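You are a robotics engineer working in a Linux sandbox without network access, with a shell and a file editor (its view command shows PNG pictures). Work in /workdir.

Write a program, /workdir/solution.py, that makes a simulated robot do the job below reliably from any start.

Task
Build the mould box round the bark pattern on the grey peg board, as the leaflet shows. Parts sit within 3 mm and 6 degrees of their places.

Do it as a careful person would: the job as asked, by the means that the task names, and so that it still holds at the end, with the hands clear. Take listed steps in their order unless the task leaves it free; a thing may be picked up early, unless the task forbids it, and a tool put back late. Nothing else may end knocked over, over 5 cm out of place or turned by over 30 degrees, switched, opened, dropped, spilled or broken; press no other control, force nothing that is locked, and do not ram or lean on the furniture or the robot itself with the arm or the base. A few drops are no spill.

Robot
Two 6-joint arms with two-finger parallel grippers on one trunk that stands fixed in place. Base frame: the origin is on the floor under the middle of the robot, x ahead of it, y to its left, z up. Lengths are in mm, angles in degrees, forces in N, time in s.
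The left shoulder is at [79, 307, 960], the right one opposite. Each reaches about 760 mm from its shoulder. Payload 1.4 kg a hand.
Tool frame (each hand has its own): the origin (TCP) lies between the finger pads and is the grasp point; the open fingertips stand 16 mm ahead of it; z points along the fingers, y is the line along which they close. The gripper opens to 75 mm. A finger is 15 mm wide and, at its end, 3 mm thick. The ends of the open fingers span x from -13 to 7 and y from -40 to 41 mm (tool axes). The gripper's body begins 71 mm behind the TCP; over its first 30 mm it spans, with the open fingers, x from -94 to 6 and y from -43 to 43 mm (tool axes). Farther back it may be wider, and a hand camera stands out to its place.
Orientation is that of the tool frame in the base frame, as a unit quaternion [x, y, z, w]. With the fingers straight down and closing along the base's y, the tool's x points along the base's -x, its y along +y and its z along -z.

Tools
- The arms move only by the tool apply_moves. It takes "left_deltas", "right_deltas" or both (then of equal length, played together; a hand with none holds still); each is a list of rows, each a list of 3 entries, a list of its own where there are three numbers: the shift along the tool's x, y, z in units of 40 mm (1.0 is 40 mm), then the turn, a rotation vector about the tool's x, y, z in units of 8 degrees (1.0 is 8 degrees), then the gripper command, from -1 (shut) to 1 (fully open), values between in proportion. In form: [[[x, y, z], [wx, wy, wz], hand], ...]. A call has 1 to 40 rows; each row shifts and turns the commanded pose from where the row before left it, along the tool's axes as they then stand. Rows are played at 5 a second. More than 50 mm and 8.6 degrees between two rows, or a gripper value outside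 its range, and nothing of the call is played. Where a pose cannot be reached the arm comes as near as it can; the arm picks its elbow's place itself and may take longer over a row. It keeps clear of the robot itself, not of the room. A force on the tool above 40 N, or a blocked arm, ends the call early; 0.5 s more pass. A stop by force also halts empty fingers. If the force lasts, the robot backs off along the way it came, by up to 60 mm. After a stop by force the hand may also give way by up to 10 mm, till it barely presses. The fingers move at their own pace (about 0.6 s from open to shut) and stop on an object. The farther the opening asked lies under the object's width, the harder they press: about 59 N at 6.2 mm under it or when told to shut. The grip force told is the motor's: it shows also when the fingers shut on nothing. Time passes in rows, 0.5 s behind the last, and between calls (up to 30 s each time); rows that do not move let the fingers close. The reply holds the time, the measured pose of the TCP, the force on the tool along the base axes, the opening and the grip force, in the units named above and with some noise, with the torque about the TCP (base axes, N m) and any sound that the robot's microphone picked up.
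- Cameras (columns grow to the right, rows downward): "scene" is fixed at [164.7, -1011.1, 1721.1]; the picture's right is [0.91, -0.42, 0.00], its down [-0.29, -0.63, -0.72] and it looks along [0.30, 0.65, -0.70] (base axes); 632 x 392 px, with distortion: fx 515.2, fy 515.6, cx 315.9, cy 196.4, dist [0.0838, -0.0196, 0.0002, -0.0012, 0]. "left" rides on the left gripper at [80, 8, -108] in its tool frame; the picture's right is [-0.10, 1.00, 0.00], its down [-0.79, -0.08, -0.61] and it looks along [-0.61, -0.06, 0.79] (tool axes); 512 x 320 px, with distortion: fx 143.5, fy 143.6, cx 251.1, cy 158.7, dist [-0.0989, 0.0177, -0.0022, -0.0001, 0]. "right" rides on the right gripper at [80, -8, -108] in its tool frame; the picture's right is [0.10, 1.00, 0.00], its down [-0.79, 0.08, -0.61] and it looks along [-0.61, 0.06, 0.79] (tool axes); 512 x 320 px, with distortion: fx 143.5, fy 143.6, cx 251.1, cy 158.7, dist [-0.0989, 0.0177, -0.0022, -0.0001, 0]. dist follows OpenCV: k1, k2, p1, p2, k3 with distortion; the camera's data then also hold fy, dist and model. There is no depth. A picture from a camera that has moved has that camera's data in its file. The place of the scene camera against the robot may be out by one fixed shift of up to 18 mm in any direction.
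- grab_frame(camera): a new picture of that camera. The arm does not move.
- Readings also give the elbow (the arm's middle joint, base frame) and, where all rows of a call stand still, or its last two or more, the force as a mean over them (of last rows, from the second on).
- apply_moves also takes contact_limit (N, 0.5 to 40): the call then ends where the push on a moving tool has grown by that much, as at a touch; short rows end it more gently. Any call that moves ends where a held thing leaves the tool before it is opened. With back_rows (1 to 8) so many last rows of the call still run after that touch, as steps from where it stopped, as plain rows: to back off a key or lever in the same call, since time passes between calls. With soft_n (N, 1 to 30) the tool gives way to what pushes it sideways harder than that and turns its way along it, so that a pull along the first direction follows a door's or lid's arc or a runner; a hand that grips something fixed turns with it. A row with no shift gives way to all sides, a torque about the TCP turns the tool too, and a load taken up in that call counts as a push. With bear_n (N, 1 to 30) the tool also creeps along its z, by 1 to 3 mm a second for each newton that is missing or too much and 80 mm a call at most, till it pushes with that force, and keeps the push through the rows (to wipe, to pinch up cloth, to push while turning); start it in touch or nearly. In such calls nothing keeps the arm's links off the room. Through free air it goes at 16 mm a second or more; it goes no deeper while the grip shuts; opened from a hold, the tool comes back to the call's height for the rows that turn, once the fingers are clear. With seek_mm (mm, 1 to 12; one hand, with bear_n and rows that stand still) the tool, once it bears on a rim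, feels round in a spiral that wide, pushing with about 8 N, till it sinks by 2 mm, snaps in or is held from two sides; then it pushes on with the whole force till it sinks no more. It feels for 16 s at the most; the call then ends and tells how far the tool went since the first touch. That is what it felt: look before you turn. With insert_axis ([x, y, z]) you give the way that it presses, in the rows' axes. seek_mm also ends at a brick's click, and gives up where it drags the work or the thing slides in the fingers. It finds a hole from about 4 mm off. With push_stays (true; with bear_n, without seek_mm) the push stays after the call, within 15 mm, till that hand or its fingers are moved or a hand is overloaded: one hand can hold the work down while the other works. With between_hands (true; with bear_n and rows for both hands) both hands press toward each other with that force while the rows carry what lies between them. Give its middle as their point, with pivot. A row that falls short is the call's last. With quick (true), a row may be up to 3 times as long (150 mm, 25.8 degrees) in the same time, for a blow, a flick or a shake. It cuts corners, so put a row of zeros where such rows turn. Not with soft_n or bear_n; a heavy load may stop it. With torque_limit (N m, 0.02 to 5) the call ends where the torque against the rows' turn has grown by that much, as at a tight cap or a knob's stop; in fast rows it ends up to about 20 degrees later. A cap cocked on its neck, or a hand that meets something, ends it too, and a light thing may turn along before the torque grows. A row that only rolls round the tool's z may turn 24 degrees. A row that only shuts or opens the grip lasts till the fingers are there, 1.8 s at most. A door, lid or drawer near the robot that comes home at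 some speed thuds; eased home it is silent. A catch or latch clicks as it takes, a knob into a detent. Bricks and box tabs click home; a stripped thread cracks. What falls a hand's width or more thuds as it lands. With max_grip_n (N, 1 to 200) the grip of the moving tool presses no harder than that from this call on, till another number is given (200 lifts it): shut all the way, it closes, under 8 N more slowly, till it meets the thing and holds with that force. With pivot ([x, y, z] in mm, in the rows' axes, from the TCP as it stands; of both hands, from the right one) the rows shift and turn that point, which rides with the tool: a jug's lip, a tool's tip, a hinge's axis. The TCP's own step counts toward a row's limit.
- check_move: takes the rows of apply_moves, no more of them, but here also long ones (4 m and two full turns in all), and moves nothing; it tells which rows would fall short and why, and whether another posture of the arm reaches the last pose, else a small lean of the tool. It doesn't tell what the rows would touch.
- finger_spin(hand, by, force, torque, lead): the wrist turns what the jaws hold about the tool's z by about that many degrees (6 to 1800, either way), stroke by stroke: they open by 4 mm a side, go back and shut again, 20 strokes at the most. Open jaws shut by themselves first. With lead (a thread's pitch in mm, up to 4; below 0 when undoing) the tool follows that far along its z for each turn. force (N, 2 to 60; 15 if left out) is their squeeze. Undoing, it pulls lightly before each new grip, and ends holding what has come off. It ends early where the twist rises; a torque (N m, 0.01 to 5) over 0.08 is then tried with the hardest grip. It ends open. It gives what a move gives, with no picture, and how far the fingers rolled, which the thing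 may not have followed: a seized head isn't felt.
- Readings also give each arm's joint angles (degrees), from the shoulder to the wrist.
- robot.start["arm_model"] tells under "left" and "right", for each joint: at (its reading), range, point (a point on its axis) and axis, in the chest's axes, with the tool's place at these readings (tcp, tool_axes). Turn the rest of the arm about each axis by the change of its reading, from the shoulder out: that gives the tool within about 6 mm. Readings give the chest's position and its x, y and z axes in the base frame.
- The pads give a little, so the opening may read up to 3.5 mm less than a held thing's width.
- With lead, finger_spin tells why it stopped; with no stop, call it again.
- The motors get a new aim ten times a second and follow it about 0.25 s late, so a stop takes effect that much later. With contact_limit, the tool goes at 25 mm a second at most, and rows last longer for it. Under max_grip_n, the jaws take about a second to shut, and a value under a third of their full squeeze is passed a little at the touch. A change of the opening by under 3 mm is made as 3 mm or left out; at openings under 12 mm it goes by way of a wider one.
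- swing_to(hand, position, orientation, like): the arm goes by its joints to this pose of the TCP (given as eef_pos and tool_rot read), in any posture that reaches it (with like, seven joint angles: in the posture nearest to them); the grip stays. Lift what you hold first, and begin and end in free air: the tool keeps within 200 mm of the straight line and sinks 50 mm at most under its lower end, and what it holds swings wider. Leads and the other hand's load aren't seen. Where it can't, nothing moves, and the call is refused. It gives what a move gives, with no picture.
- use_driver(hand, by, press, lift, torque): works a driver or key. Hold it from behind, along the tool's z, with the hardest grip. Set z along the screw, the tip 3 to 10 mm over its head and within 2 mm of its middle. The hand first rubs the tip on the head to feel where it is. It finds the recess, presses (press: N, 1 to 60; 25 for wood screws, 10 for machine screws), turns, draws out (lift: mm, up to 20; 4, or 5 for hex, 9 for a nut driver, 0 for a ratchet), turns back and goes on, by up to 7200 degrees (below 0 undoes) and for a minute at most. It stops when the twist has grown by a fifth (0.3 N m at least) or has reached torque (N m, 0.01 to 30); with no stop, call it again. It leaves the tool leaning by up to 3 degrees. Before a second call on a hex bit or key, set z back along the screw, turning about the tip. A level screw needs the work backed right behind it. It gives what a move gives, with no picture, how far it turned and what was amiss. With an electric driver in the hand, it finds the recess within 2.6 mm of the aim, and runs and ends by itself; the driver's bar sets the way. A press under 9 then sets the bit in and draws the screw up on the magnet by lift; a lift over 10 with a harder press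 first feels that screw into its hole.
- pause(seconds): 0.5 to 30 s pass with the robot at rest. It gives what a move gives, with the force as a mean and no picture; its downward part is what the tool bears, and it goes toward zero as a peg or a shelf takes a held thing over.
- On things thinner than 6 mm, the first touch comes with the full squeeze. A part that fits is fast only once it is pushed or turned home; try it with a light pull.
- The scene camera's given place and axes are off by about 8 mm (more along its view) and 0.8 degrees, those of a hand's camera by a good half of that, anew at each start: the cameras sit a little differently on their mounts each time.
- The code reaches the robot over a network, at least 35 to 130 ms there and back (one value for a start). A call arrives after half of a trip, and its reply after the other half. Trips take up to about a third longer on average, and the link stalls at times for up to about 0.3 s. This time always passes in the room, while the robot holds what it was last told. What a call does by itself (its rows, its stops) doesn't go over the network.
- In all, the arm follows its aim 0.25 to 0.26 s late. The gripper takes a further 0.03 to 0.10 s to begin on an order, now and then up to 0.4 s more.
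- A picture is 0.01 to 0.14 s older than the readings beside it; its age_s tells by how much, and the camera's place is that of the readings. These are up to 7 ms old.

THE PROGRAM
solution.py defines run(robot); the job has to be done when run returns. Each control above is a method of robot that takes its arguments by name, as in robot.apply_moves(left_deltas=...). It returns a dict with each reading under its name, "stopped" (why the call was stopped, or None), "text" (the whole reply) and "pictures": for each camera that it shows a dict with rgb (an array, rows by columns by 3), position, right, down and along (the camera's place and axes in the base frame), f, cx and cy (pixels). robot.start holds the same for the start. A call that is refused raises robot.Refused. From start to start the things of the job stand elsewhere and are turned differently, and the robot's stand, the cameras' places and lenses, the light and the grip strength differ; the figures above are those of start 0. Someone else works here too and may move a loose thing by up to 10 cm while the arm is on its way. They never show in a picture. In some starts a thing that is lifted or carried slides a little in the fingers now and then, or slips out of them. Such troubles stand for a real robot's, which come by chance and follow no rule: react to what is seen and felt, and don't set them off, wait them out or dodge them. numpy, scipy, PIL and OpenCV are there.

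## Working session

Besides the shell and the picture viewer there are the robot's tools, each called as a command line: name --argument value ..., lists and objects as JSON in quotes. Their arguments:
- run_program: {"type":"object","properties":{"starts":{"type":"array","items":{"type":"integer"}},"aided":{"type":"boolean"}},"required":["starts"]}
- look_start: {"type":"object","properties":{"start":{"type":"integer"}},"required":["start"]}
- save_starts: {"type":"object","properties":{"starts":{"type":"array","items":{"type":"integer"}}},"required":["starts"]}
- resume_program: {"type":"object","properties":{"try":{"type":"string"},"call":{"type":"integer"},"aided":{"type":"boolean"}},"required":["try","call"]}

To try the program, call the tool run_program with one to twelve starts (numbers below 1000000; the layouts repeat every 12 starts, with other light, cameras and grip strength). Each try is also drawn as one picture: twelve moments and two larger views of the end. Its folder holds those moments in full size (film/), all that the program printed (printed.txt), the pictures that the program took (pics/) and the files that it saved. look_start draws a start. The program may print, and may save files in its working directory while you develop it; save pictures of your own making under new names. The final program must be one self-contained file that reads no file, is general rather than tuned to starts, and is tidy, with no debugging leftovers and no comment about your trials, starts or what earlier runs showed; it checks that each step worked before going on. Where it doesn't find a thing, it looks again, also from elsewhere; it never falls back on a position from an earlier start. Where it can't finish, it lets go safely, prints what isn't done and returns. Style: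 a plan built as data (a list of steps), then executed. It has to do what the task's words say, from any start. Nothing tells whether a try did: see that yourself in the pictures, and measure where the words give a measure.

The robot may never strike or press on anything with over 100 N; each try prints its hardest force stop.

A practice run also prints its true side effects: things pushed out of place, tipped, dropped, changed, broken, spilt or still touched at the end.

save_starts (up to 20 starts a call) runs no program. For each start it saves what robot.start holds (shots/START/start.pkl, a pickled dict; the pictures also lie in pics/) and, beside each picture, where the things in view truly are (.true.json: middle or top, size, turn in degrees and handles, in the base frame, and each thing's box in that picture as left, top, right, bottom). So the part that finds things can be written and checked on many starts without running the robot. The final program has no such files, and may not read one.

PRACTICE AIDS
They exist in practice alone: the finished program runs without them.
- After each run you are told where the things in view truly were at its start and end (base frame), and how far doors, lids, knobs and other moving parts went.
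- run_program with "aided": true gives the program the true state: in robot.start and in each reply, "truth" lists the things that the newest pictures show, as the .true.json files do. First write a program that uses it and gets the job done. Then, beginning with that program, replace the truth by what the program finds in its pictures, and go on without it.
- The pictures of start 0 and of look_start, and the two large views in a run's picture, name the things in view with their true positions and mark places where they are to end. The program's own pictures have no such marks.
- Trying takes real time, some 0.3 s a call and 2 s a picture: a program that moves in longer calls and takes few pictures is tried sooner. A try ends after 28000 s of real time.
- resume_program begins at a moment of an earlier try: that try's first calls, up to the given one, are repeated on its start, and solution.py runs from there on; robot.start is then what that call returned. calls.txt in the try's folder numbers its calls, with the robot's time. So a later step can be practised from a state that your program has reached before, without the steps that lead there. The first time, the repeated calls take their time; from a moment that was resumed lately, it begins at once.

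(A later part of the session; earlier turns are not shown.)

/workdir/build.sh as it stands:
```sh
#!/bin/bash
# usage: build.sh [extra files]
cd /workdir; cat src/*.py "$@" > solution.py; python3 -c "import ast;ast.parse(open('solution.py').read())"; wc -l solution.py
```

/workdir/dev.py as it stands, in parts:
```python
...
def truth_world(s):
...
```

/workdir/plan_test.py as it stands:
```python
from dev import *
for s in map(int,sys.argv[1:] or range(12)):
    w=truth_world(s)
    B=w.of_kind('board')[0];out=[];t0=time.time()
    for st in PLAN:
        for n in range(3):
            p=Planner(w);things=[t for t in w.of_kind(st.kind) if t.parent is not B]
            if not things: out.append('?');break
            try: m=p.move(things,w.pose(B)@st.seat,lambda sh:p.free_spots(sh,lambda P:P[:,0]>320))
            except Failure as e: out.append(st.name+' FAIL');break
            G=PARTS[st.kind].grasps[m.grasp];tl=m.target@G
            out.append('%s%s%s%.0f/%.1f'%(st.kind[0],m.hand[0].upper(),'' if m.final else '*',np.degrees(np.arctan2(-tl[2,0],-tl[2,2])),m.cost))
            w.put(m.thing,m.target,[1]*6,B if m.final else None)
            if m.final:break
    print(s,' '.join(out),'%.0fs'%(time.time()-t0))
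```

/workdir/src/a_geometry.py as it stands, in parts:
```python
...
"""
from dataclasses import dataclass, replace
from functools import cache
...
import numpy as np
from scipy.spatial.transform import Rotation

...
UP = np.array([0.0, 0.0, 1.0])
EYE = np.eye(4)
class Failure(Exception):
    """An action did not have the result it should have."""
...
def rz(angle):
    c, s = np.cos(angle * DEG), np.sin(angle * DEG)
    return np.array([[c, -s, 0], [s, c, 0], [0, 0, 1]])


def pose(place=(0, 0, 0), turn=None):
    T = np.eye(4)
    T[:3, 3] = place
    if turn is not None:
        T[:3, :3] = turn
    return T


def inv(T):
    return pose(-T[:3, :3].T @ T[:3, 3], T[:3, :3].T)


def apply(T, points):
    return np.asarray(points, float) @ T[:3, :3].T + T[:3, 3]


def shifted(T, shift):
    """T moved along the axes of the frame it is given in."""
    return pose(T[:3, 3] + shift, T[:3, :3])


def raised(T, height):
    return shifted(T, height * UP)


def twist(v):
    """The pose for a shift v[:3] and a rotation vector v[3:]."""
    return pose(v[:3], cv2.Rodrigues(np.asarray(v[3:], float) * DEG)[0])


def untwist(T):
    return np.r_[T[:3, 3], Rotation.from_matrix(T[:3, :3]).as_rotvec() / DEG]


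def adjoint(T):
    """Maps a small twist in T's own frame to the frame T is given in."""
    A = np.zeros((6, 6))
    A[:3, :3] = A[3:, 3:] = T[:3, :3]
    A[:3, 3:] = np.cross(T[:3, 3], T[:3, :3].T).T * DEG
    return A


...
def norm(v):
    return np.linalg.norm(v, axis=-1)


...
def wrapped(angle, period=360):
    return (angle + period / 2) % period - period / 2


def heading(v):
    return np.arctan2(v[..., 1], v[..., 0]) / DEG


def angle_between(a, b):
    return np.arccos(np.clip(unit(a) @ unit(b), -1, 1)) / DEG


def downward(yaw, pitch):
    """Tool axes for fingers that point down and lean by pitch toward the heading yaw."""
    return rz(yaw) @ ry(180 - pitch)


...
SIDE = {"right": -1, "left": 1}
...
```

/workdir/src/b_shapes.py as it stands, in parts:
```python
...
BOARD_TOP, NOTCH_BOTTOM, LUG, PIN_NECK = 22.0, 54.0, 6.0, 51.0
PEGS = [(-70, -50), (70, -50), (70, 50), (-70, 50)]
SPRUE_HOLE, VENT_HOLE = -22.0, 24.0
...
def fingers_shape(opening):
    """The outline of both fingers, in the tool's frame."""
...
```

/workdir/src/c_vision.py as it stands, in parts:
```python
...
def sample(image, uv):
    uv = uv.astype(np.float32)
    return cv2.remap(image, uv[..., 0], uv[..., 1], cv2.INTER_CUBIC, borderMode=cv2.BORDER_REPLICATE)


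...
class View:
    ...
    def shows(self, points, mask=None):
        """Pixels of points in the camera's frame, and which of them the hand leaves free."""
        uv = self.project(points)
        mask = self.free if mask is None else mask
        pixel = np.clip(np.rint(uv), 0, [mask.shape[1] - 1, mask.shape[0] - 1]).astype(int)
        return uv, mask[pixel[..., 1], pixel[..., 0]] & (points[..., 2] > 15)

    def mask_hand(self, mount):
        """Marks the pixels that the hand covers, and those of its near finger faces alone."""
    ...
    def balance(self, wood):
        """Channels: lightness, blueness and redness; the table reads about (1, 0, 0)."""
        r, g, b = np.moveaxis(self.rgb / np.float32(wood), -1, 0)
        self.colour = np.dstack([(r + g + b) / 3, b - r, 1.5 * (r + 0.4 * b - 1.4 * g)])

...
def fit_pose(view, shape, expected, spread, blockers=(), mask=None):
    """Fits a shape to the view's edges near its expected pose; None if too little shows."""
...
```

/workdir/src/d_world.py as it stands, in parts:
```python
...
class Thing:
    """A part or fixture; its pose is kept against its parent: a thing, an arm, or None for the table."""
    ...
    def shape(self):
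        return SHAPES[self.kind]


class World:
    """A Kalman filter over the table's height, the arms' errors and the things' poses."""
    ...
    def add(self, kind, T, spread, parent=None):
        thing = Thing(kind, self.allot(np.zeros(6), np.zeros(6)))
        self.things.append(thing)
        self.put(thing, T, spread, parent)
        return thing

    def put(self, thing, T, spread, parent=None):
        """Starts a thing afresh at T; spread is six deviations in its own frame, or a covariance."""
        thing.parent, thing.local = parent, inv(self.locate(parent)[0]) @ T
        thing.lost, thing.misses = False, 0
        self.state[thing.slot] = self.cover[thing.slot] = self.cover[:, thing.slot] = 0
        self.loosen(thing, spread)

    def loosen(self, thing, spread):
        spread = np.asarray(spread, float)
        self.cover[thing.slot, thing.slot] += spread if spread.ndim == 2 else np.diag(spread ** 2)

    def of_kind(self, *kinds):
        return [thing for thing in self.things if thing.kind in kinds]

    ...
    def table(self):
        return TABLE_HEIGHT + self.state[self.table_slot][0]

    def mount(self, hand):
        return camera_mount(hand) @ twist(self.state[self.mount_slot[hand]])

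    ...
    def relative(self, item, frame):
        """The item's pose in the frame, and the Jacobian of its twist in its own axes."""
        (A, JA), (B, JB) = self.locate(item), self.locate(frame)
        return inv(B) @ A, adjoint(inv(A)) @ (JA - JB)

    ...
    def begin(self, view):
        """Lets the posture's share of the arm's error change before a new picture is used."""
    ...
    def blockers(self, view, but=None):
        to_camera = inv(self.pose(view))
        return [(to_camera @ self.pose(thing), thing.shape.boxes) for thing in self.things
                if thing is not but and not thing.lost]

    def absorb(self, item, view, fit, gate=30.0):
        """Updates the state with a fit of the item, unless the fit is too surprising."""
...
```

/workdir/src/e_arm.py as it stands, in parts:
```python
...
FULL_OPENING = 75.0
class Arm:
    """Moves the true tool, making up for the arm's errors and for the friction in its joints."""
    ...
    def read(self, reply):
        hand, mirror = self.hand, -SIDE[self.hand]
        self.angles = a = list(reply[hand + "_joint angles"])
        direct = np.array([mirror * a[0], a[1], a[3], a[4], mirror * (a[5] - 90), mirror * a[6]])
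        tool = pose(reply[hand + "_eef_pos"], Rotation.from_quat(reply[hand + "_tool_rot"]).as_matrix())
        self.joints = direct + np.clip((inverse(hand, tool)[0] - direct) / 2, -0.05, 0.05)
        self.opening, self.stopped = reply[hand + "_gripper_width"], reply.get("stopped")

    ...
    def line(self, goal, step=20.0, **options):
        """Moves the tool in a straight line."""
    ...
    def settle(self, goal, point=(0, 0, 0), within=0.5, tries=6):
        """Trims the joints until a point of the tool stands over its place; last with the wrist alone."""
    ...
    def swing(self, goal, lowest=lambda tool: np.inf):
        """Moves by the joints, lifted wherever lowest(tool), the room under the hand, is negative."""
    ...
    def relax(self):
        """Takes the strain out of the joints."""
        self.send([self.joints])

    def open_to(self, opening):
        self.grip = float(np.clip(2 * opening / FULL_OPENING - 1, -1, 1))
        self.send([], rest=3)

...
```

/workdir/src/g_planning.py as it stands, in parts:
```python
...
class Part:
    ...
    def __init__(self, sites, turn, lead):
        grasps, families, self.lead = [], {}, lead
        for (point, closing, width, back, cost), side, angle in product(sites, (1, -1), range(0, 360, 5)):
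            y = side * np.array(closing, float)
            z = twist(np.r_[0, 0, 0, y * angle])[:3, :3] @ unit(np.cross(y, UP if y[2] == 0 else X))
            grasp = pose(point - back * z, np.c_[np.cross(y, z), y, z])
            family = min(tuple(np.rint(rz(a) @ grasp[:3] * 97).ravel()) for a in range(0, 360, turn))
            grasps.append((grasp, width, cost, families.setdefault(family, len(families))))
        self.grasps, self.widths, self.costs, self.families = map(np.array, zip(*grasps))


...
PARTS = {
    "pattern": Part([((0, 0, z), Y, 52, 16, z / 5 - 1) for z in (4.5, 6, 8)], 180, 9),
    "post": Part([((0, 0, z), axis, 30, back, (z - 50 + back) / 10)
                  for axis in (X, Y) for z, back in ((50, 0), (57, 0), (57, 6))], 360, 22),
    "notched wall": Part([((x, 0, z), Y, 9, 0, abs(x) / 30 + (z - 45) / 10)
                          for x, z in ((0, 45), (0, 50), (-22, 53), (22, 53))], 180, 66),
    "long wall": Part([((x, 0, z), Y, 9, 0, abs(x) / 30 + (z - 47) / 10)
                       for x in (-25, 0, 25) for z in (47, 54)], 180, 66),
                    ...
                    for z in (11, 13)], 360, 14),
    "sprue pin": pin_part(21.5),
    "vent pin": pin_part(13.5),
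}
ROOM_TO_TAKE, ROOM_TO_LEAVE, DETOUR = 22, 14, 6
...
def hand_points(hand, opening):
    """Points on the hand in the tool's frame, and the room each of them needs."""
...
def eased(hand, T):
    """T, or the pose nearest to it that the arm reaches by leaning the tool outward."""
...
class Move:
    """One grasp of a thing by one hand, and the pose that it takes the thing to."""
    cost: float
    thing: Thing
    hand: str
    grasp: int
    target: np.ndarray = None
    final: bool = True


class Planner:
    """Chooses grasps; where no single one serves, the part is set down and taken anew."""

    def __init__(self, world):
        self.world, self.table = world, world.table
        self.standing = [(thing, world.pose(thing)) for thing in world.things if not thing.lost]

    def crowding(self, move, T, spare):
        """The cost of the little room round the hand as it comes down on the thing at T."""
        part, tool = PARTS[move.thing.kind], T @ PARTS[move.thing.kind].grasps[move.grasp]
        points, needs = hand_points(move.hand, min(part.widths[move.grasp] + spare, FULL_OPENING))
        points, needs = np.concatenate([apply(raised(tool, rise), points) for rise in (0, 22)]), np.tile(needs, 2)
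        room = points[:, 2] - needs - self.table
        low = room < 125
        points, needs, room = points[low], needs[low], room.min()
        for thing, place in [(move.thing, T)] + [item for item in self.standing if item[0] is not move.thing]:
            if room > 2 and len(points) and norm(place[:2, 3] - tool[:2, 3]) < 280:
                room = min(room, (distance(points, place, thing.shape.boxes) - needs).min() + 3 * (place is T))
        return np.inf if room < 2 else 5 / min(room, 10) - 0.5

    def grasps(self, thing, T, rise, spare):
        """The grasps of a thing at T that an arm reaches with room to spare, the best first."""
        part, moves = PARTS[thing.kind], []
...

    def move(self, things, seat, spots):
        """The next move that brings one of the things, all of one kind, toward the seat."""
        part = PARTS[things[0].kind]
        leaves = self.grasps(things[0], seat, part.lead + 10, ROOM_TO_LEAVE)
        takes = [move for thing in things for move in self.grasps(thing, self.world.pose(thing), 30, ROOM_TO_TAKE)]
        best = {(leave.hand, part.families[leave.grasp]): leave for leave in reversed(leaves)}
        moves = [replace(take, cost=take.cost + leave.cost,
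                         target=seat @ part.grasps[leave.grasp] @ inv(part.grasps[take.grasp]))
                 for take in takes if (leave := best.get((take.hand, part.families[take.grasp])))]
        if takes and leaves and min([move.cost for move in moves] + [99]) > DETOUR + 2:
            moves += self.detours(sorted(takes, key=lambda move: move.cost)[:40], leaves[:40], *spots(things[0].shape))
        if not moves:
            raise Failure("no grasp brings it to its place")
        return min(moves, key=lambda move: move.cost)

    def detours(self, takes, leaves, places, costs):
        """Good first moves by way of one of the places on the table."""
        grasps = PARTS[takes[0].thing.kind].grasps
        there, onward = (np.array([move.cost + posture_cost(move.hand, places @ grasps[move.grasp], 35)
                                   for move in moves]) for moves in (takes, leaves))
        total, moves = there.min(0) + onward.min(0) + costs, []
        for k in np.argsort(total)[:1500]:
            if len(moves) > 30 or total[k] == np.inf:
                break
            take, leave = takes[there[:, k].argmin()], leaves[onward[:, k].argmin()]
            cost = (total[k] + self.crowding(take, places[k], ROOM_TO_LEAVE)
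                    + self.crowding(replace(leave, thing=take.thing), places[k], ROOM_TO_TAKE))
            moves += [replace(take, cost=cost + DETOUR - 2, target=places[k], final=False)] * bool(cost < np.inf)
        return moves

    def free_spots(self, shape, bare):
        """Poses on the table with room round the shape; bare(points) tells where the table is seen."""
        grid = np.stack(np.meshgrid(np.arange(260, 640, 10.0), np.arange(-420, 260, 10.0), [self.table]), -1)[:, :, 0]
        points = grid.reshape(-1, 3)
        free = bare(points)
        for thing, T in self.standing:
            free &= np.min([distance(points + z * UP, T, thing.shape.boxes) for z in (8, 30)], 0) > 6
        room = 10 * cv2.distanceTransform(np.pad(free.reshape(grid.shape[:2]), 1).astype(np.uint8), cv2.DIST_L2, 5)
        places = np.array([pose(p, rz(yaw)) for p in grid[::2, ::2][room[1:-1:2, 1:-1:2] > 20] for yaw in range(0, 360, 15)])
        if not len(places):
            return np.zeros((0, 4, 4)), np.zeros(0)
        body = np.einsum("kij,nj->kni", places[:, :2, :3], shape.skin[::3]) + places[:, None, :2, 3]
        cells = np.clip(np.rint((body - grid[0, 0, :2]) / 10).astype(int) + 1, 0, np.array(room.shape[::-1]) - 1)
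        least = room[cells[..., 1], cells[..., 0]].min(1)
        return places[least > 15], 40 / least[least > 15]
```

```bash
cd /workdir && python3 - <<'E'
s=open('src/g_planning.py').read()
a=s.index('class Planner:');b=s.index('    def crowding')
s=s[:a]+'''class Planner:
    """Chooses grasps; where no single one serves, the part is set down and taken anew."""

    def __init__(self, world, bare, extra=()):
        self.world, self.table, self.bare = world, world.table, bare
        self.standing = [(thing, world.pose(thing)) for thing in world.things if not thing.lost] + list(extra)
        self.free_spots = cache(self.free_spots)

    def with_parts(self, kind_and_poses):
        """A planner for the time when these parts stand there too."""
        planner = copy(self)
        planner.standing = self.standing + [(Thing(kind, None), T) for kind, T in kind_and_poses]
        return planner

'''+s[b:]
s=s.replace(", bare, extra=()):",", bare):").replace(" + list(extra)","")
a=s.index('    def move(self');b=s.index('    def detours')
s=s[:a]+'''    def takes(self, thing):
        return self.grasps(thing, self.world.pose(thing), 30, ROOM_TO_TAKE)

    def leaves(self, thing, seat):
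        return self.grasps(thing, seat, PARTS[thing.kind].lead + 10, ROOM_TO_LEAVE)

    def route(self, takes, leaves, seat):
        """The best first move from these ways to take a thing to these ways to seat it."""
        if not takes or not leaves:
            return NO_MOVE
        part = PARTS[takes[0].thing.kind]
        best = {(leave.hand, part.families[leave.grasp]): leave for leave in reversed(leaves)}
        moves = [replace(take, cost=take.cost + leave.cost, seat=seat,
                         target=seat @ part.grasps[leave.grasp] @ inv(part.grasps[take.grasp]))
                 for take in takes if (leave := best.get((take.hand, part.families[take.grasp])))] + [NO_MOVE]
        if min(move.cost for move in moves) > takes[0].cost + leaves[0].cost + DETOUR:
            moves += self.detours(takes[:40], leaves[:40], *self.free_spots(takes[0].thing.kind))
        return min(moves, key=lambda move: move.cost)

    def next_move(self, things, seats):
        """Pairs things of one kind with open seats, and begins with the pair that the others would hinder most."""
        takes, leaves = [self.takes(thing) for thing in things], [self.leaves(things[0], seat) for seat in seats]
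        moves = [[self.route(take, leave, seat) for leave, seat in zip(leaves, seats)] for take in takes]
        ranked = []
        for t, s in zip(*linear_sum_assignment([[move.cost for move in row] for row in moves])):
            if moves[t][s] is not NO_MOVE:
                later = self.with_parts([(things[t].kind, seat) for seat in seats if seat is not seats[s]])
                before = takes[t][0].cost + leaves[s][0].cost
                after = least(later.takes(things[t])) + least(later.leaves(things[t], seats[s]))
                ranked.append((before - after + moves[t][s].cost / 10, moves[t][s]))
        if not ranked:
            raise Failure("no grasp brings it to its place")
        return min(ranked, key=lambda item: item[0])[1]

'''+s[b:]
s=s.replace("""    final: bool = True

""","""    seat: np.ndarray = None


NO_MOVE = Move(99, None, None, None)


def least(moves):
    return (moves + [NO_MOVE])[0].cost

""").replace("target=places[k], final=False)","target=places[k])").replace("cost + DETOUR - 2","cost + DETOUR - 2")
s=s.replace("def free_spots(self, shape, bare):","def free_spots(self, kind):").replace("free = bare(points)","free = self.bare(points)").replace("shape.skin[::3]","SHAPES[kind].skin[::3]").replace("round the shape; bare(points) tells where the table is seen.","round a part, and the cost of that room.")
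s=s.replace("least = room[","gap = room[").replace("places[least > 15], 40 / least[least > 15]","places[gap > 15], 40 / gap[gap > 15]")
open('src/g_planning.py','w').write(s)
s=open('src/a_geometry.py').read()
s=s.replace("from dataclasses","from copy import copy\nfrom dataclasses").replace("from scipy.spatial","from scipy.optimize import linear_sum_assignment\nfrom scipy.spatial")
open('src/a_geometry.py','w').write(s)
E
cat > src/f_eyes.py <<'E'
# ------------------------------------------------------------------ following things

GOOD_FIT, SURE_FIT = 0.48, 0.58
TABLE_GRID = np.stack(np.meshgrid(np.arange(370, 700, 9.0), np.arange(-480, 250, 9.0), [0.0]), -1).reshape(-1, 3)


def on_table(shift, turn):
    """A covariance, in the table's axes, for something that slides and turns on it."""
    return np.diag(np.square([shift, shift, 0.05, 0.03, 0.03, turn]))


def in_hand(shift, turn):
    """A covariance, in the tool's axes, for something that slides and turns between the pads."""
    return np.diag(np.square([shift, 0.1, shift, 0.15, turn, 0.15]))


def seen_from(T, covariance):
    """A covariance given in some frame, in the frame T within it."""
    A = adjoint(inv(T))
    return A @ covariance @ A.T


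class Eyes:
    """Takes pictures and keeps the world model in step with them."""

    def __init__(self, world):
        self.world, self.views, self.wood, self.finger_fits = world, [], {}, dict.fromkeys(SIDE, 0)

    def photograph(self, arm):
        world, view = self.world, arm.photograph()
        world.begin(view)
        view.mask_hand(world.mount(arm.hand))
        view.balance(self.table_colour(view))
        if self.finger_fits[arm.hand] < 12 and arm.load is None and arm.opening > 25:
            fit = fit_pose(view, fingers_shape(arm.opening), world.relative(arm, view)[0], world.spread(arm, view),
                           mask=np.ones_like(view.free))
            if fit and fit.support > SURE_FIT and world.absorb(arm, view, fit):
                self.finger_fits[arm.hand] += 1
                view.mask_hand(world.mount(arm.hand))
        self.views = self.views[-40:] + [view]
        return view

    def table_colour(self, view):
        uv, seen = view.shows(apply(self.world.relative(None, view)[0], TABLE_GRID))
        colours = view.rgb[uv[seen, 1].astype(int), uv[seen, 0].astype(int)]
        r, g, b = colours.T
        colours = colours[(r > 1.05 * g) & (g > 1.12 * b) & (g > 0.74 * r)]
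        if len(colours) > 100:
            light = colours.sum(1)
            self.wood[view.arm.hand] = np.median(colours[light >= np.percentile(light, 40)], 0)
        return self.wood.get(view.arm.hand, np.percentile(view.rgb.reshape(-1, 3), 80, axis=0))

    def slack(self, thing, amount):
        """How a thing may have moved unseen, as a covariance in its own axes."""
        if isinstance(thing.parent, Arm):
            return seen_from(thing.local, in_hand(amount, amount))
        size = norm(thing.shape.high[:2] - thing.shape.low[:2])
        return seen_from(pose(turn=self.world.pose(thing)[:3, :3]), on_table(amount, amount * min(1.2, 70 / size)))

    def fit(self, view, thing, slack=0.0):
        world = self.world
        spread = world.spread(thing, view) + (self.slack(thing, slack) if slack else 0)
        mask = view.free_between if thing is view.arm.load else None
        return fit_pose(view, thing.shape, world.relative(thing, view)[0], spread, world.blockers(view, thing), mask)

    def track(self, view, thing):
        """True if the thing is seen about where it should be, False if not, None if the view cannot tell."""
        T = self.world.relative(thing, view)[0]
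        if norm(apply(T, thing.shape.middle)) > 400 + norm(thing.shape.middle - thing.shape.low):
            return None
        for slack in (0, 3, 9):
            fit = self.fit(view, thing, slack)
            if slack == 0 and (fit is None or len(fit.points) < 25):
                return None
            if fit and len(fit.points) >= 25 and fit.support > (SURE_FIT if slack else GOOD_FIT):
                if slack:
                    self.world.loosen(thing, self.slack(thing, slack))
                if self.world.absorb(thing, view, fit):
                    thing.misses = 0
                    return True
        thing.misses += 1
        return False

    def look(self, arm):
        """Takes a picture and tells of each thing whether it shows where it should."""
        view = self.photograph(arm)
        things = sorted((thing for thing in self.world.things if not thing.lost),
                        key=lambda thing: (thing.parent is not None, -norm(thing.shape.high - thing.shape.low)))
        return {thing: self.track(view, thing) for thing in things}

    def bare(self, points):
        """Where the pictures show the bare table."""
        wood, shown = np.zeros(len(points)), np.zeros(len(points))
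        for view in self.views:
            camera = self.world.pose(view)
            local = apply(inv(camera), points)
            uv, seen = view.shows(local)
            seen &= norm(local) < 2 * (camera[2, 3] - self.world.table)
            light, blue, red = sample(view.colour, uv[None])[0].T
            wood += seen & (light > 0.62) & (abs(blue) < 0.1) & (abs(red) < 0.07)
            shown += seen
        return (wood >= 2) & (wood > 0.3 * shown)
E
cat > src/h_job.py <<'E'
# --------------------------------------------------------------------------- the job


@dataclass
class Step:
    """Put parts of one kind at these poses in the board's frame, in any order."""
    name: str
    kind: str
    seats: list


BRIDGE_Z = BOARD_TOP + NOTCH_BOTTOM - LUG
PLAN = [
    Step("the bark pattern on its pins", "pattern", [pose([0, 0, BOARD_TOP])]),
    Step("the four posts on their pegs", "post", [pose([*peg, BOARD_TOP], rz(90 * k)) for k, peg in enumerate(PEGS)]),
    Step("the notched walls in the grooves", "notched wall", [pose([x, 0, BOARD_TOP], rz(90)) for x in (-70, 70)]),
    Step("the long walls in the grooves", "long wall", [pose([0, y, BOARD_TOP]) for y in (-50, 50)]),
    Step("the bridge in the notches", "bridge", [pose([0, 0, BRIDGE_Z])]),
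    Step("the sprue pin in the red hole", "sprue pin", [pose([SPRUE_HOLE, 0, BRIDGE_Z + 20 - PIN_NECK])]),
    Step("the vent pin in the yellow hole", "vent pin", [pose([VENT_HOLE, 0, BRIDGE_Z + 20 - PIN_NECK])]),
]

PARK = {"right": pose([250, -400, 1030], downward(0, 15)), "left": pose([260, 340, 1030], downward(0, 15))}
SURVEY = {"right": [(320, -130, 950, 10, 0), (390, -40, 950, 75, 15), (500, -130, 940, -15, 22), (580, -290, 940, 10, 28),
                    (380, -280, 950, 50, 0), (320, -480, 950, -10, 0), (500, -490, 940, -35, 22), (410, -230, 940, -70, 15)],
          "left": [(330, 110, 950, -10, 0), (390, 30, 950, -85, 15), (520, 80, 940, -10, 28), (540, 230, 950, -10, 24),
                   (350, 250, 960, -30, 0), (410, 160, 950, 50, 15)]}
SEARCH = [(0, 0), (0, 0), (1, 0), (-1, 0), (0, 1), (0, -1), (1.5, 1.5), (-1.5, -1.5), (1.5, -1.5), (-1.5, 1.5)]


class Builder:
    def __init__(self, robot):
        self.world = World()
        self.eyes = Eyes(self.world)
        self.arms = {hand: Arm(robot, self.world, hand) for hand in SIDE}
        self.active = None

    @property
    def board(self):
        return self.world.of_kind("board")[0]

    # ---- moving about

    def headroom(self, arm):
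        """A function of the tool's pose: how far the hand and its load are above everything else."""
        world = self.world
        top = max([apply(world.pose(thing), thing.shape.corners)[:, 2].max() for thing in world.things
                   if thing is not arm.load and not thing.lost] + [world.table + 75])
        points, needs = hand_points(arm.hand, FULL_OPENING)
        load = apply(arm.load.local, arm.load.shape.corners) if arm.load else points
        return lambda tool: min((apply(tool, points)[:, 2] - needs).min(), apply(tool, load)[:, 2].min()) - top - 22

    def rise(self, arm):
        missing = -self.headroom(arm)(arm.tool)
        if missing > 4:
            arm.line(eased(arm.hand, raised(arm.tool, missing)))

    def travel(self, arm, goal):
        """Brings the hand over the goal, above everything, with the other arm out of the way."""
        if self.active not in (None, arm):
            self.park(self.active)
        self.active, room = arm, self.headroom(arm)
        self.rise(arm)
        arm.swing(eased(arm.hand, raised(goal, max(0, -room(goal)))), room)

    def park(self, arm):
        self.rise(arm)
        arm.swing(PARK[arm.hand], self.headroom(arm))
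        self.active = None

    def survey(self):
        for arm in self.arms.values():
            arm.swing(PARK[arm.hand])
        for hand, stops in SURVEY.items():
            for x, y, z, yaw, pitch in stops:
                self.travel(self.arms[hand], pose([x, y, z], downward(yaw, pitch)))
                self.eyes.look(self.arms[hand])

    # ---- taking and seating

    def expect(self, arm, *things):
        seen = self.eyes.look(arm)
        for thing in things:
            if seen[thing] is False:
                raise Failure(f"the {thing.kind} is not where it was")

    def pick(self, move):
        arm, thing, world = self.arms[move.hand], move.thing, self.world
        grasp, width = PARTS[thing.kind].grasps[move.grasp], PARTS[thing.kind].widths[move.grasp]
        arm.grip = min(1.0, 2 * (width + ROOM_TO_TAKE) / FULL_OPENING - 1)
        self.travel(arm, world.pose(thing) @ grasp)
        self.expect(arm, thing)
        arm.line(eased(arm.hand, raised(world.pose(thing) @ grasp, 36)))
        self.expect(arm, thing)
        arm.line(raised(world.pose(thing) @ grasp, 2), step=10)
        arm.settle(world.pose(thing) @ grasp, within=0.8)
        arm.open_to(0)
        if not width - 4.5 < arm.opening < width + 2:
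            raise Failure(f"the fingers did not close on the {thing.kind}")
        self.hold(arm, thing, grasp)
        arm.line(raised(arm.tool, 36), step=6)
        self.expect(arm, thing)

    def hold(self, arm, thing, grasp):
        """Notes a thing as held: the pads centre it and line it up; the rest stays as it stood."""
        off = untwist(self.world.relative(thing, arm)[0] @ grasp) * [1, 0, 1, 0, 1, 0]
        local = twist(off) @ inv(grasp)
        self.world.put(thing, arm.tool @ local, seen_from(local, in_hand(0.9, 0.7) + SQUEEZE), arm)
        arm.load = thing

    def release(self, arm, parent):
        thing, world = arm.load, self.world
        arm.relax()
        T = world.pose(thing)
        arm.open_to(arm.opening + ROOM_TO_LEAVE)
        arm.load = None
        world.put(thing, T, [1, 1, 1, 0.7, 0.7, 1.2], parent)
        arm.line(eased(arm.hand, raised(arm.tool, 40)), step=8)

    def seat(self, arm, seat, lead):
        """Lowers the held part into its seat, given in the board's frame, trying again beside it if it jams."""
        thing, world, board = arm.load, self.world, self.board

        def tool(height, aside=(0, 0)):
            return world.pose(board) @ shifted(seat, [*aside, height]) @ inv(thing.local)

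        self.travel(arm, tool(lead + 10))
        self.expect(arm, thing, board)
        for aside in SEARCH:
            arm.line(tool(lead + 7, aside), step=8)
            self.expect(arm, thing, board)
            arm.line(tool(lead + 4, aside), step=8)
            arm.settle(tool(lead + 4, aside), thing.local[:3, 3])
            arm.line(tool(-10, aside), step=4, learn=False)
            world.loosen(board, on_table(0.7, 0.3))
            world.loosen(thing, self.eyes.slack(thing, 0.7))
            self.eyes.look(arm)
            if (inv(seat) @ world.relative(thing, board)[0])[2, 3] < 2.5:
                return
            arm.relax()
        raise Failure(f"the {thing.kind} does not go in")

    def set_down(self, arm, target):
        thing = arm.load
        self.travel(arm, target @ inv(thing.local))
        self.expect(arm, thing)
        arm.line(raised(target @ inv(thing.local), 6), step=10)
        arm.settle(raised(target @ inv(thing.local), 5), thing.local[:3, 3], within=0.8)
        arm.line(raised(target @ inv(thing.local), -5), step=3, learn=False)

    def open_seats(self, step):
        return [seat for seat in step.seats if not self.filling(step.kind, seat)]

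    def filling(self, kind, seat):
        """The things of a kind that sit in a seat, well within what the job allows."""
        found = []
        for thing in self.world.of_kind(kind):
            off = untwist(inv(seat) @ self.world.relative(thing, self.board)[0])
            R = (inv(seat) @ self.world.relative(thing, self.board)[0])[:3, :3]
            turn = wrapped(heading(R[:, 0]), PARTS[kind].turn)
            if (not thing.lost and thing.parent is self.board and norm(off[:3]) < 2.6
                    and angle_between(R[:, 2], UP) < 5 and (abs(turn) < 5 or kind.endswith("pin"))):
                found.append(thing)
        return found

    def advance(self, step):
        """Makes one move toward the end of a step."""
        world, board = self.world, self.board
        seated = [thing for seat in step.seats for thing in self.filling(step.kind, seat)]
        things = [thing for thing in world.of_kind(step.kind) if thing not in seated]
        planned = world.pose(board)
        move = Planner(world, self.eyes.bare).next_move(things, [planned @ seat for seat in self.open_seats(step)])
        arm = self.arms[move.hand]
        self.pick(move)
        if move.seat is None:
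            self.set_down(arm, move.target)
            self.release(arm, None)
        else:
            self.seat(arm, inv(planned) @ move.target, PARTS[step.kind].lead)
            self.release(arm, board)
        self.expect(arm, move.thing)


SQUEEZE = np.diag(np.square([0, 0.3, 0, 0.4, 0, 0.4]))
E
sed -i 's/grasps, families, self.lead = \[\], {}, lead/grasps, families, self.turn, self.lead = [], {}, turn, lead/' src/g_planning.py
cat > x/dbg.py <<'E'


# ======== development only
import pickle,time,traceback
np.set_printoptions(precision=1,suppress=True,linewidth=170)
KIND={'peg board':'board','corner post':'post','long mould wall':'long wall','notched mould wall':'notched wall','bark pattern':'pattern','wooden bridge':'bridge','sprue pin':'sprue pin','vent pin':'vent pin','pin block':'pin block','wall rack':'rack'}
class Tap:
    def __init__(s,r): s.r=r;s.start=r.start;s.Refused=r.Refused;s.n=0;s.pics=[];s.truth=None;s.last=None;s.clock=0
    def __getattr__(s,name):
        def f(**k):
            o=getattr(s.r,name)(**k);s.n+=1
            if name=='grab_frame': s.truth=o.get('truth');s.pic=o['pictures'][k['camera']]
            else:
                s.last=o;s.clock=o.get('clock',0)
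                x=[l for l in o['text'].split('\n') if 'sound' in l or 'heard' in l or 'click' in l or 'thud' in l]
                if x or o['stopped']: log('   !!',o['stopped'],x)
            return o
        return f
TAP=None;LOGF=open('debug.txt','w');PICS=[]
def log(*a): print('[%d %ds]'%(TAP.n,TAP.clock),*a,file=LOGF,flush=True)
def wrap(cls,name,before=None,after=None):
    f=getattr(cls,name)
    def g(s,*a,**k):
        if before: before(s,*a,**k)
        r=f(s,*a,**k)
        if after: after(s,r,*a,**k)
        return r
    setattr(cls,name,g)
def short(t): return t.kind.replace(' wall','W').replace(' pin','')+str(t.slot.start//6-12)
FITS={}
def _fit(s,r,view,thing,slack=0.0):
    if r is not None: FITS[thing]=(r.support,slack,len(r.points),r.points.uv.astype(np.float16),r.weights>0.3)
wrap(Eyes,'fit',after=_fit)
def _photo(s,v,arm):
    FITS.clear();p=dict(TAP.pic);p['rgb']=cv2.imencode('.png',p['rgb'])[1]
    PICS.append(dict(h=arm.hand,pic=p,joints=v.joints,lag=v.lag,opening=v.opening,truth=TAP.truth,call=TAP.n,load=arm.load and arm.load.kind))
wrap(Eyes,'photograph',after=_photo)
def _look(s,r,arm,*a,**k):
    w=s.world;PICS[-1]['fits']=[(t.kind,)+f for t,f in FITS.items()];PICS[-1]['world']=[(t.kind,w.relative(t,s.views[-1])[0],t.lost) for t in w.things];PICS[-1]['camera']=w.pose(s.views[-1]);PICS[-1]['table']=w.table;PICS[-1]['mount']=w.mount(arm.hand)
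    x=' '.join('%s%s:%.2f%s'%('' if ok else '*',short(t),FITS[t][0],'/s%d'%FITS[t][1] if FITS[t][1] else '') for t,ok in r.items() if ok is not None and t in FITS and(not ok or FITS[t][1] or t is arm.load or t.kind=='board'))
    log('  pic',len(PICS)-1,arm.hand,x,('inhand %s'%untwist(arm.load.local@GRASP[0])) if arm.load else '')
    if arm.load and TAP.truth:
        c=[t for t in TAP.truth if KIND.get(t['name'])==arm.load.kind];b=[t for t in TAP.truth if t['name']=='peg board']
        if c and b:
            t=min(c,key=lambda t:norm(np.array(t['centre'])-w.pose(arm.load)[:3,3]));B=pose([*b[0]['centre'][:2],740],rz(b[0]['yaw']));E=w.relative(arm.load,w.of_kind('board')[0])[0]
            log('      rel est',apply(E,[0,0,t['size'][2]/2]),'true',apply(inv(B),t['centre']),'tilt',t['tilt'],'yaw %.1f %.0f'%(heading(E[:3,0]),wrapped(t['yaw']-b[0]['yaw'])))
wrap(Eyes,'look',after=_look)
GRASP=[EYE]
def _pick(s,m):
    G=PARTS[m.thing.kind].grasps[m.grasp];GRASP[0]=G;tl=s.world.pose(m.thing)@G
    log('PICK',short(m.thing),m.hand,s.world.pose(m.thing)[:3,3],'pitch %.0f'%np.degrees(np.arctan2(-tl[2,0],-tl[2,2])),'tcp',G[:3,3],'cost %.1f'%m.cost,'->',None if m.target is None else m.target[:3,3],'seat' if m.seat is not None else 'stage')
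wrap(Builder,'pick',before=_pick)
wrap(Builder,'hold',after=lambda s,r,arm,t,g:log('  hold',arm.opening,untwist(t.local@g)))
def _settle(s,r,goal,point=(0,0,0),**k): log('  settled',apply(s.tool,point)-apply(goal,point),'rot',untwist(inv(goal)@s.tool)[3:])
wrap(Arm,'settle',after=_settle)
def _line(s,r,goal,**k):
    if k.get('learn') is False: log('  pressed',s.tool[:3,3]-goal[:3,3],'lag',s.lag,'F',TAP.last[s.hand+'_force'],'open',s.opening)
wrap(Arm,'line',after=_line)
def report(b):
    for t in b.world.things:
        if t.parent is b.board:
            E=b.world.relative(t,b.board)[0];log('  on board',short(t),E[:3,3],'yaw %.1f tilt %.1f'%(heading(E[:3,0]),angle_between(E[:3,2],UP)))
    log('table %.1f'%b.world.table);pickle.dump(PICS,open('pics.pkl','wb'))
E
cat > x/aided.py <<'E'
def run(robot):
    global TAP
    TAP=Tap(robot);b=Builder(TAP);w=b.world
    def seed(s,v,arm):
        for t in (TAP.truth or [])+robot.start['truth']:
            k=KIND.get(t['name']);T=pose([*t['centre'][:2],t['foot_top_z'][0]-740+w.table],rz(t['yaw']))
            if k and len(PICS)<=14 and not any(norm(w.pose(o)[:2,3]-T[:2,3])<30 for o in w.of_kind(k)) and len(w.of_kind(k))<{'post':4,'long wall':2,'notched wall':2}.get(k,1): w.add(k,T,[1.5,1.5,.2,.1,.1,1])
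    wrap(Eyes,'photograph',after=seed)
    try:
        b.survey()
        for step in PLAN:
            for k in range(3*len(step.seats)+1):
                if not b.open_seats(step):break
                b.advance(step)
    except Exception: print(traceback.format_exc()[-700:])
    report(b)
E
./build.sh x/dbg.py x/aided.py; python3 - <<'E'
s=open('/workdir/plan_test.py').read()
s='''from dev import *
for s in map(int,sys.argv[1:] or range(12)):
    w=truth_world(s);B=w.of_kind('board')[0];out=[];t0=time.time()
    for st in PLAN:
        seats=[w.pose(B)@x for x in st.seats]
        for n in range(3*len(seats)):
            p=Planner(w,lambda P:P[:,0]>320);things=[t for t in w.of_kind(st.kind) if t.parent is not B]
            if not things or not seats: break
            try: m=p.next_move(things,seats)
            except Failure as e: out.append(st.kind+' FAIL');break
            G=PARTS[st.kind].grasps[m.grasp];tl=m.target@G
            out.append('%s%s%s%.0f/%.1f'%(st.kind[0],m.hand[0].upper(),'*' if m.seat is None else '',np.degrees(np.arctan2(-tl[2,0],-tl[2,2])),m.cost))
            w.put(m.thing,m.target,[1]*6,None if m.seat is None else B);seats=[x for x in seats if x is not m.seat]
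    print(s,' '.join(out),'%.0fs'%(time.time()-t0))
'''
open('/workdir/plan_test.py','w').write(s)
E
export OMP_NUM_THREADS=1; (python3 plan_test.py 0 1 2 3 4 5 & python3 plan_test.py 6 7 8 9 10 11; wait) | sort -n; python3 mock.py 10; head -30 /tmp/m/debug.txt | cut -c1-200
```

```text
1383 solution.py
0 pR15/2.0 pR40/2.7 pR45/3.8 pR15/1.1 pR60/8.8 nL40/3.3 nR45/4.4 lL40/3.0 lL*20/7.3 lR20/1.7 bR15/2.0 sR45/4.1 vR15/2.1 13s
1 pR15/1.8 pR15/0.6 pR25/1.3 pR30/1.5 pR40/3.1 nL25/1.2 nR40/3.3 lL30/1.5 lR50/4.8 bR15/1.5 sR15/0.9 vR15/1.9 11s
2 pL20/1.9 pR40/3.4 pR20/1.0 pR*15/7.1 pL30/1.6 pR55/7.5 nL20/1.0 notched wall FAIL lL20/0.9 lL30/1.8 bL45/8.3 sR40/3.8 vR30/3.0 13s
3 pL35/5.0 pR35/2.6 pR15/0.8 pR20/0.9 pR35/2.5 nL30/1.6 nR40/3.3 lL35/2.1 lR50/5.5 bR25/2.2 sL55/6.6 vR15/2.1 13s
4 pattern FAIL pL50/6.0 pR35/2.4 pR*20/6.2 pL25/1.0 post FAIL nL40/3.7 notched wall FAIL lL40/2.9 lL55/6.3 bR*40/15.8 bL35/5.6 sR45/4.3 vL45/6.0 14s
5 pL30/4.5 pR25/1.3 pR30/1.5 pL30/3.7 pR50/6.2 nL30/1.4 nR40/3.5 lL30/1.7 lL55/6.3 bR20/2.0 sR40/3.7 vR20/2.2 13s
6 pattern FAIL pR45/3.8 pR35/2.5 pR35/3.3 pR45/4.1 nL35/2.4 nL*15/7.0 nR30/1.5 lL40/3.0 long wall FAIL bR*15/14.6 bL45/8.2 sR35/3.6 vR30/3.2 10s
7 pL20/2.0 pR15/0.7 pR25/1.6 pR30/1.6 pR50/7.4 nL20/0.8 nL30/1.8 lL20/0.9 lL45/4.4 bR*15/10.4 bL25/2.3 sR35/2.8 vR25/2.5 14s
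8 pR25/2.5 pR15/0.7 pR20/0.7 pR15/0.9 pR25/1.1 nL20/1.1 nR35/2.5 lL25/1.1 lL35/2.0 bR15/1.7 sR20/1.1 vR15/2.0 15s
9 pR15/1.8 pR15/0.6 pR15/0.6 pR20/0.7 pR25/1.3 nL*15/6.5 nR25/1.1 nL*20/6.6 nR20/0.9 lL40/2.8 lL50/4.7 bR10/2.3 sR20/1.0 vR20/2.2 15s
10 pR15/1.8 pR15/0.5 pR15/0.7 pR15/0.7 pR20/0.8 nR25/1.0 nL25/1.3 lL30/1.5 lR30/2.0 bR15/1.6 sR20/1.2 vR15/2.0 18s
11 pL35/4.0 pR15/1.1 pR25/1.1 pR30/1.6 pR*50/10.5 pR20/0.7 nR25/1.2 nR45/5.2 lL35/2.3 lL45/3.7 bR15/1.7 sR15/1.4 vR15/2.1 15s
Traceback (most recent call last):
  File "<string>", line 1381, in run
  File "<string>", line 1294, in advance
  File "<string>", line 1329, in g
  File "<string>", line 1212, in pick
  File "<string>", line 1205, in expect
Failure: the pattern is not where it was

calls 38head: cannot open '/tmp/m/debug.txt' for reading: No such file or directory
```

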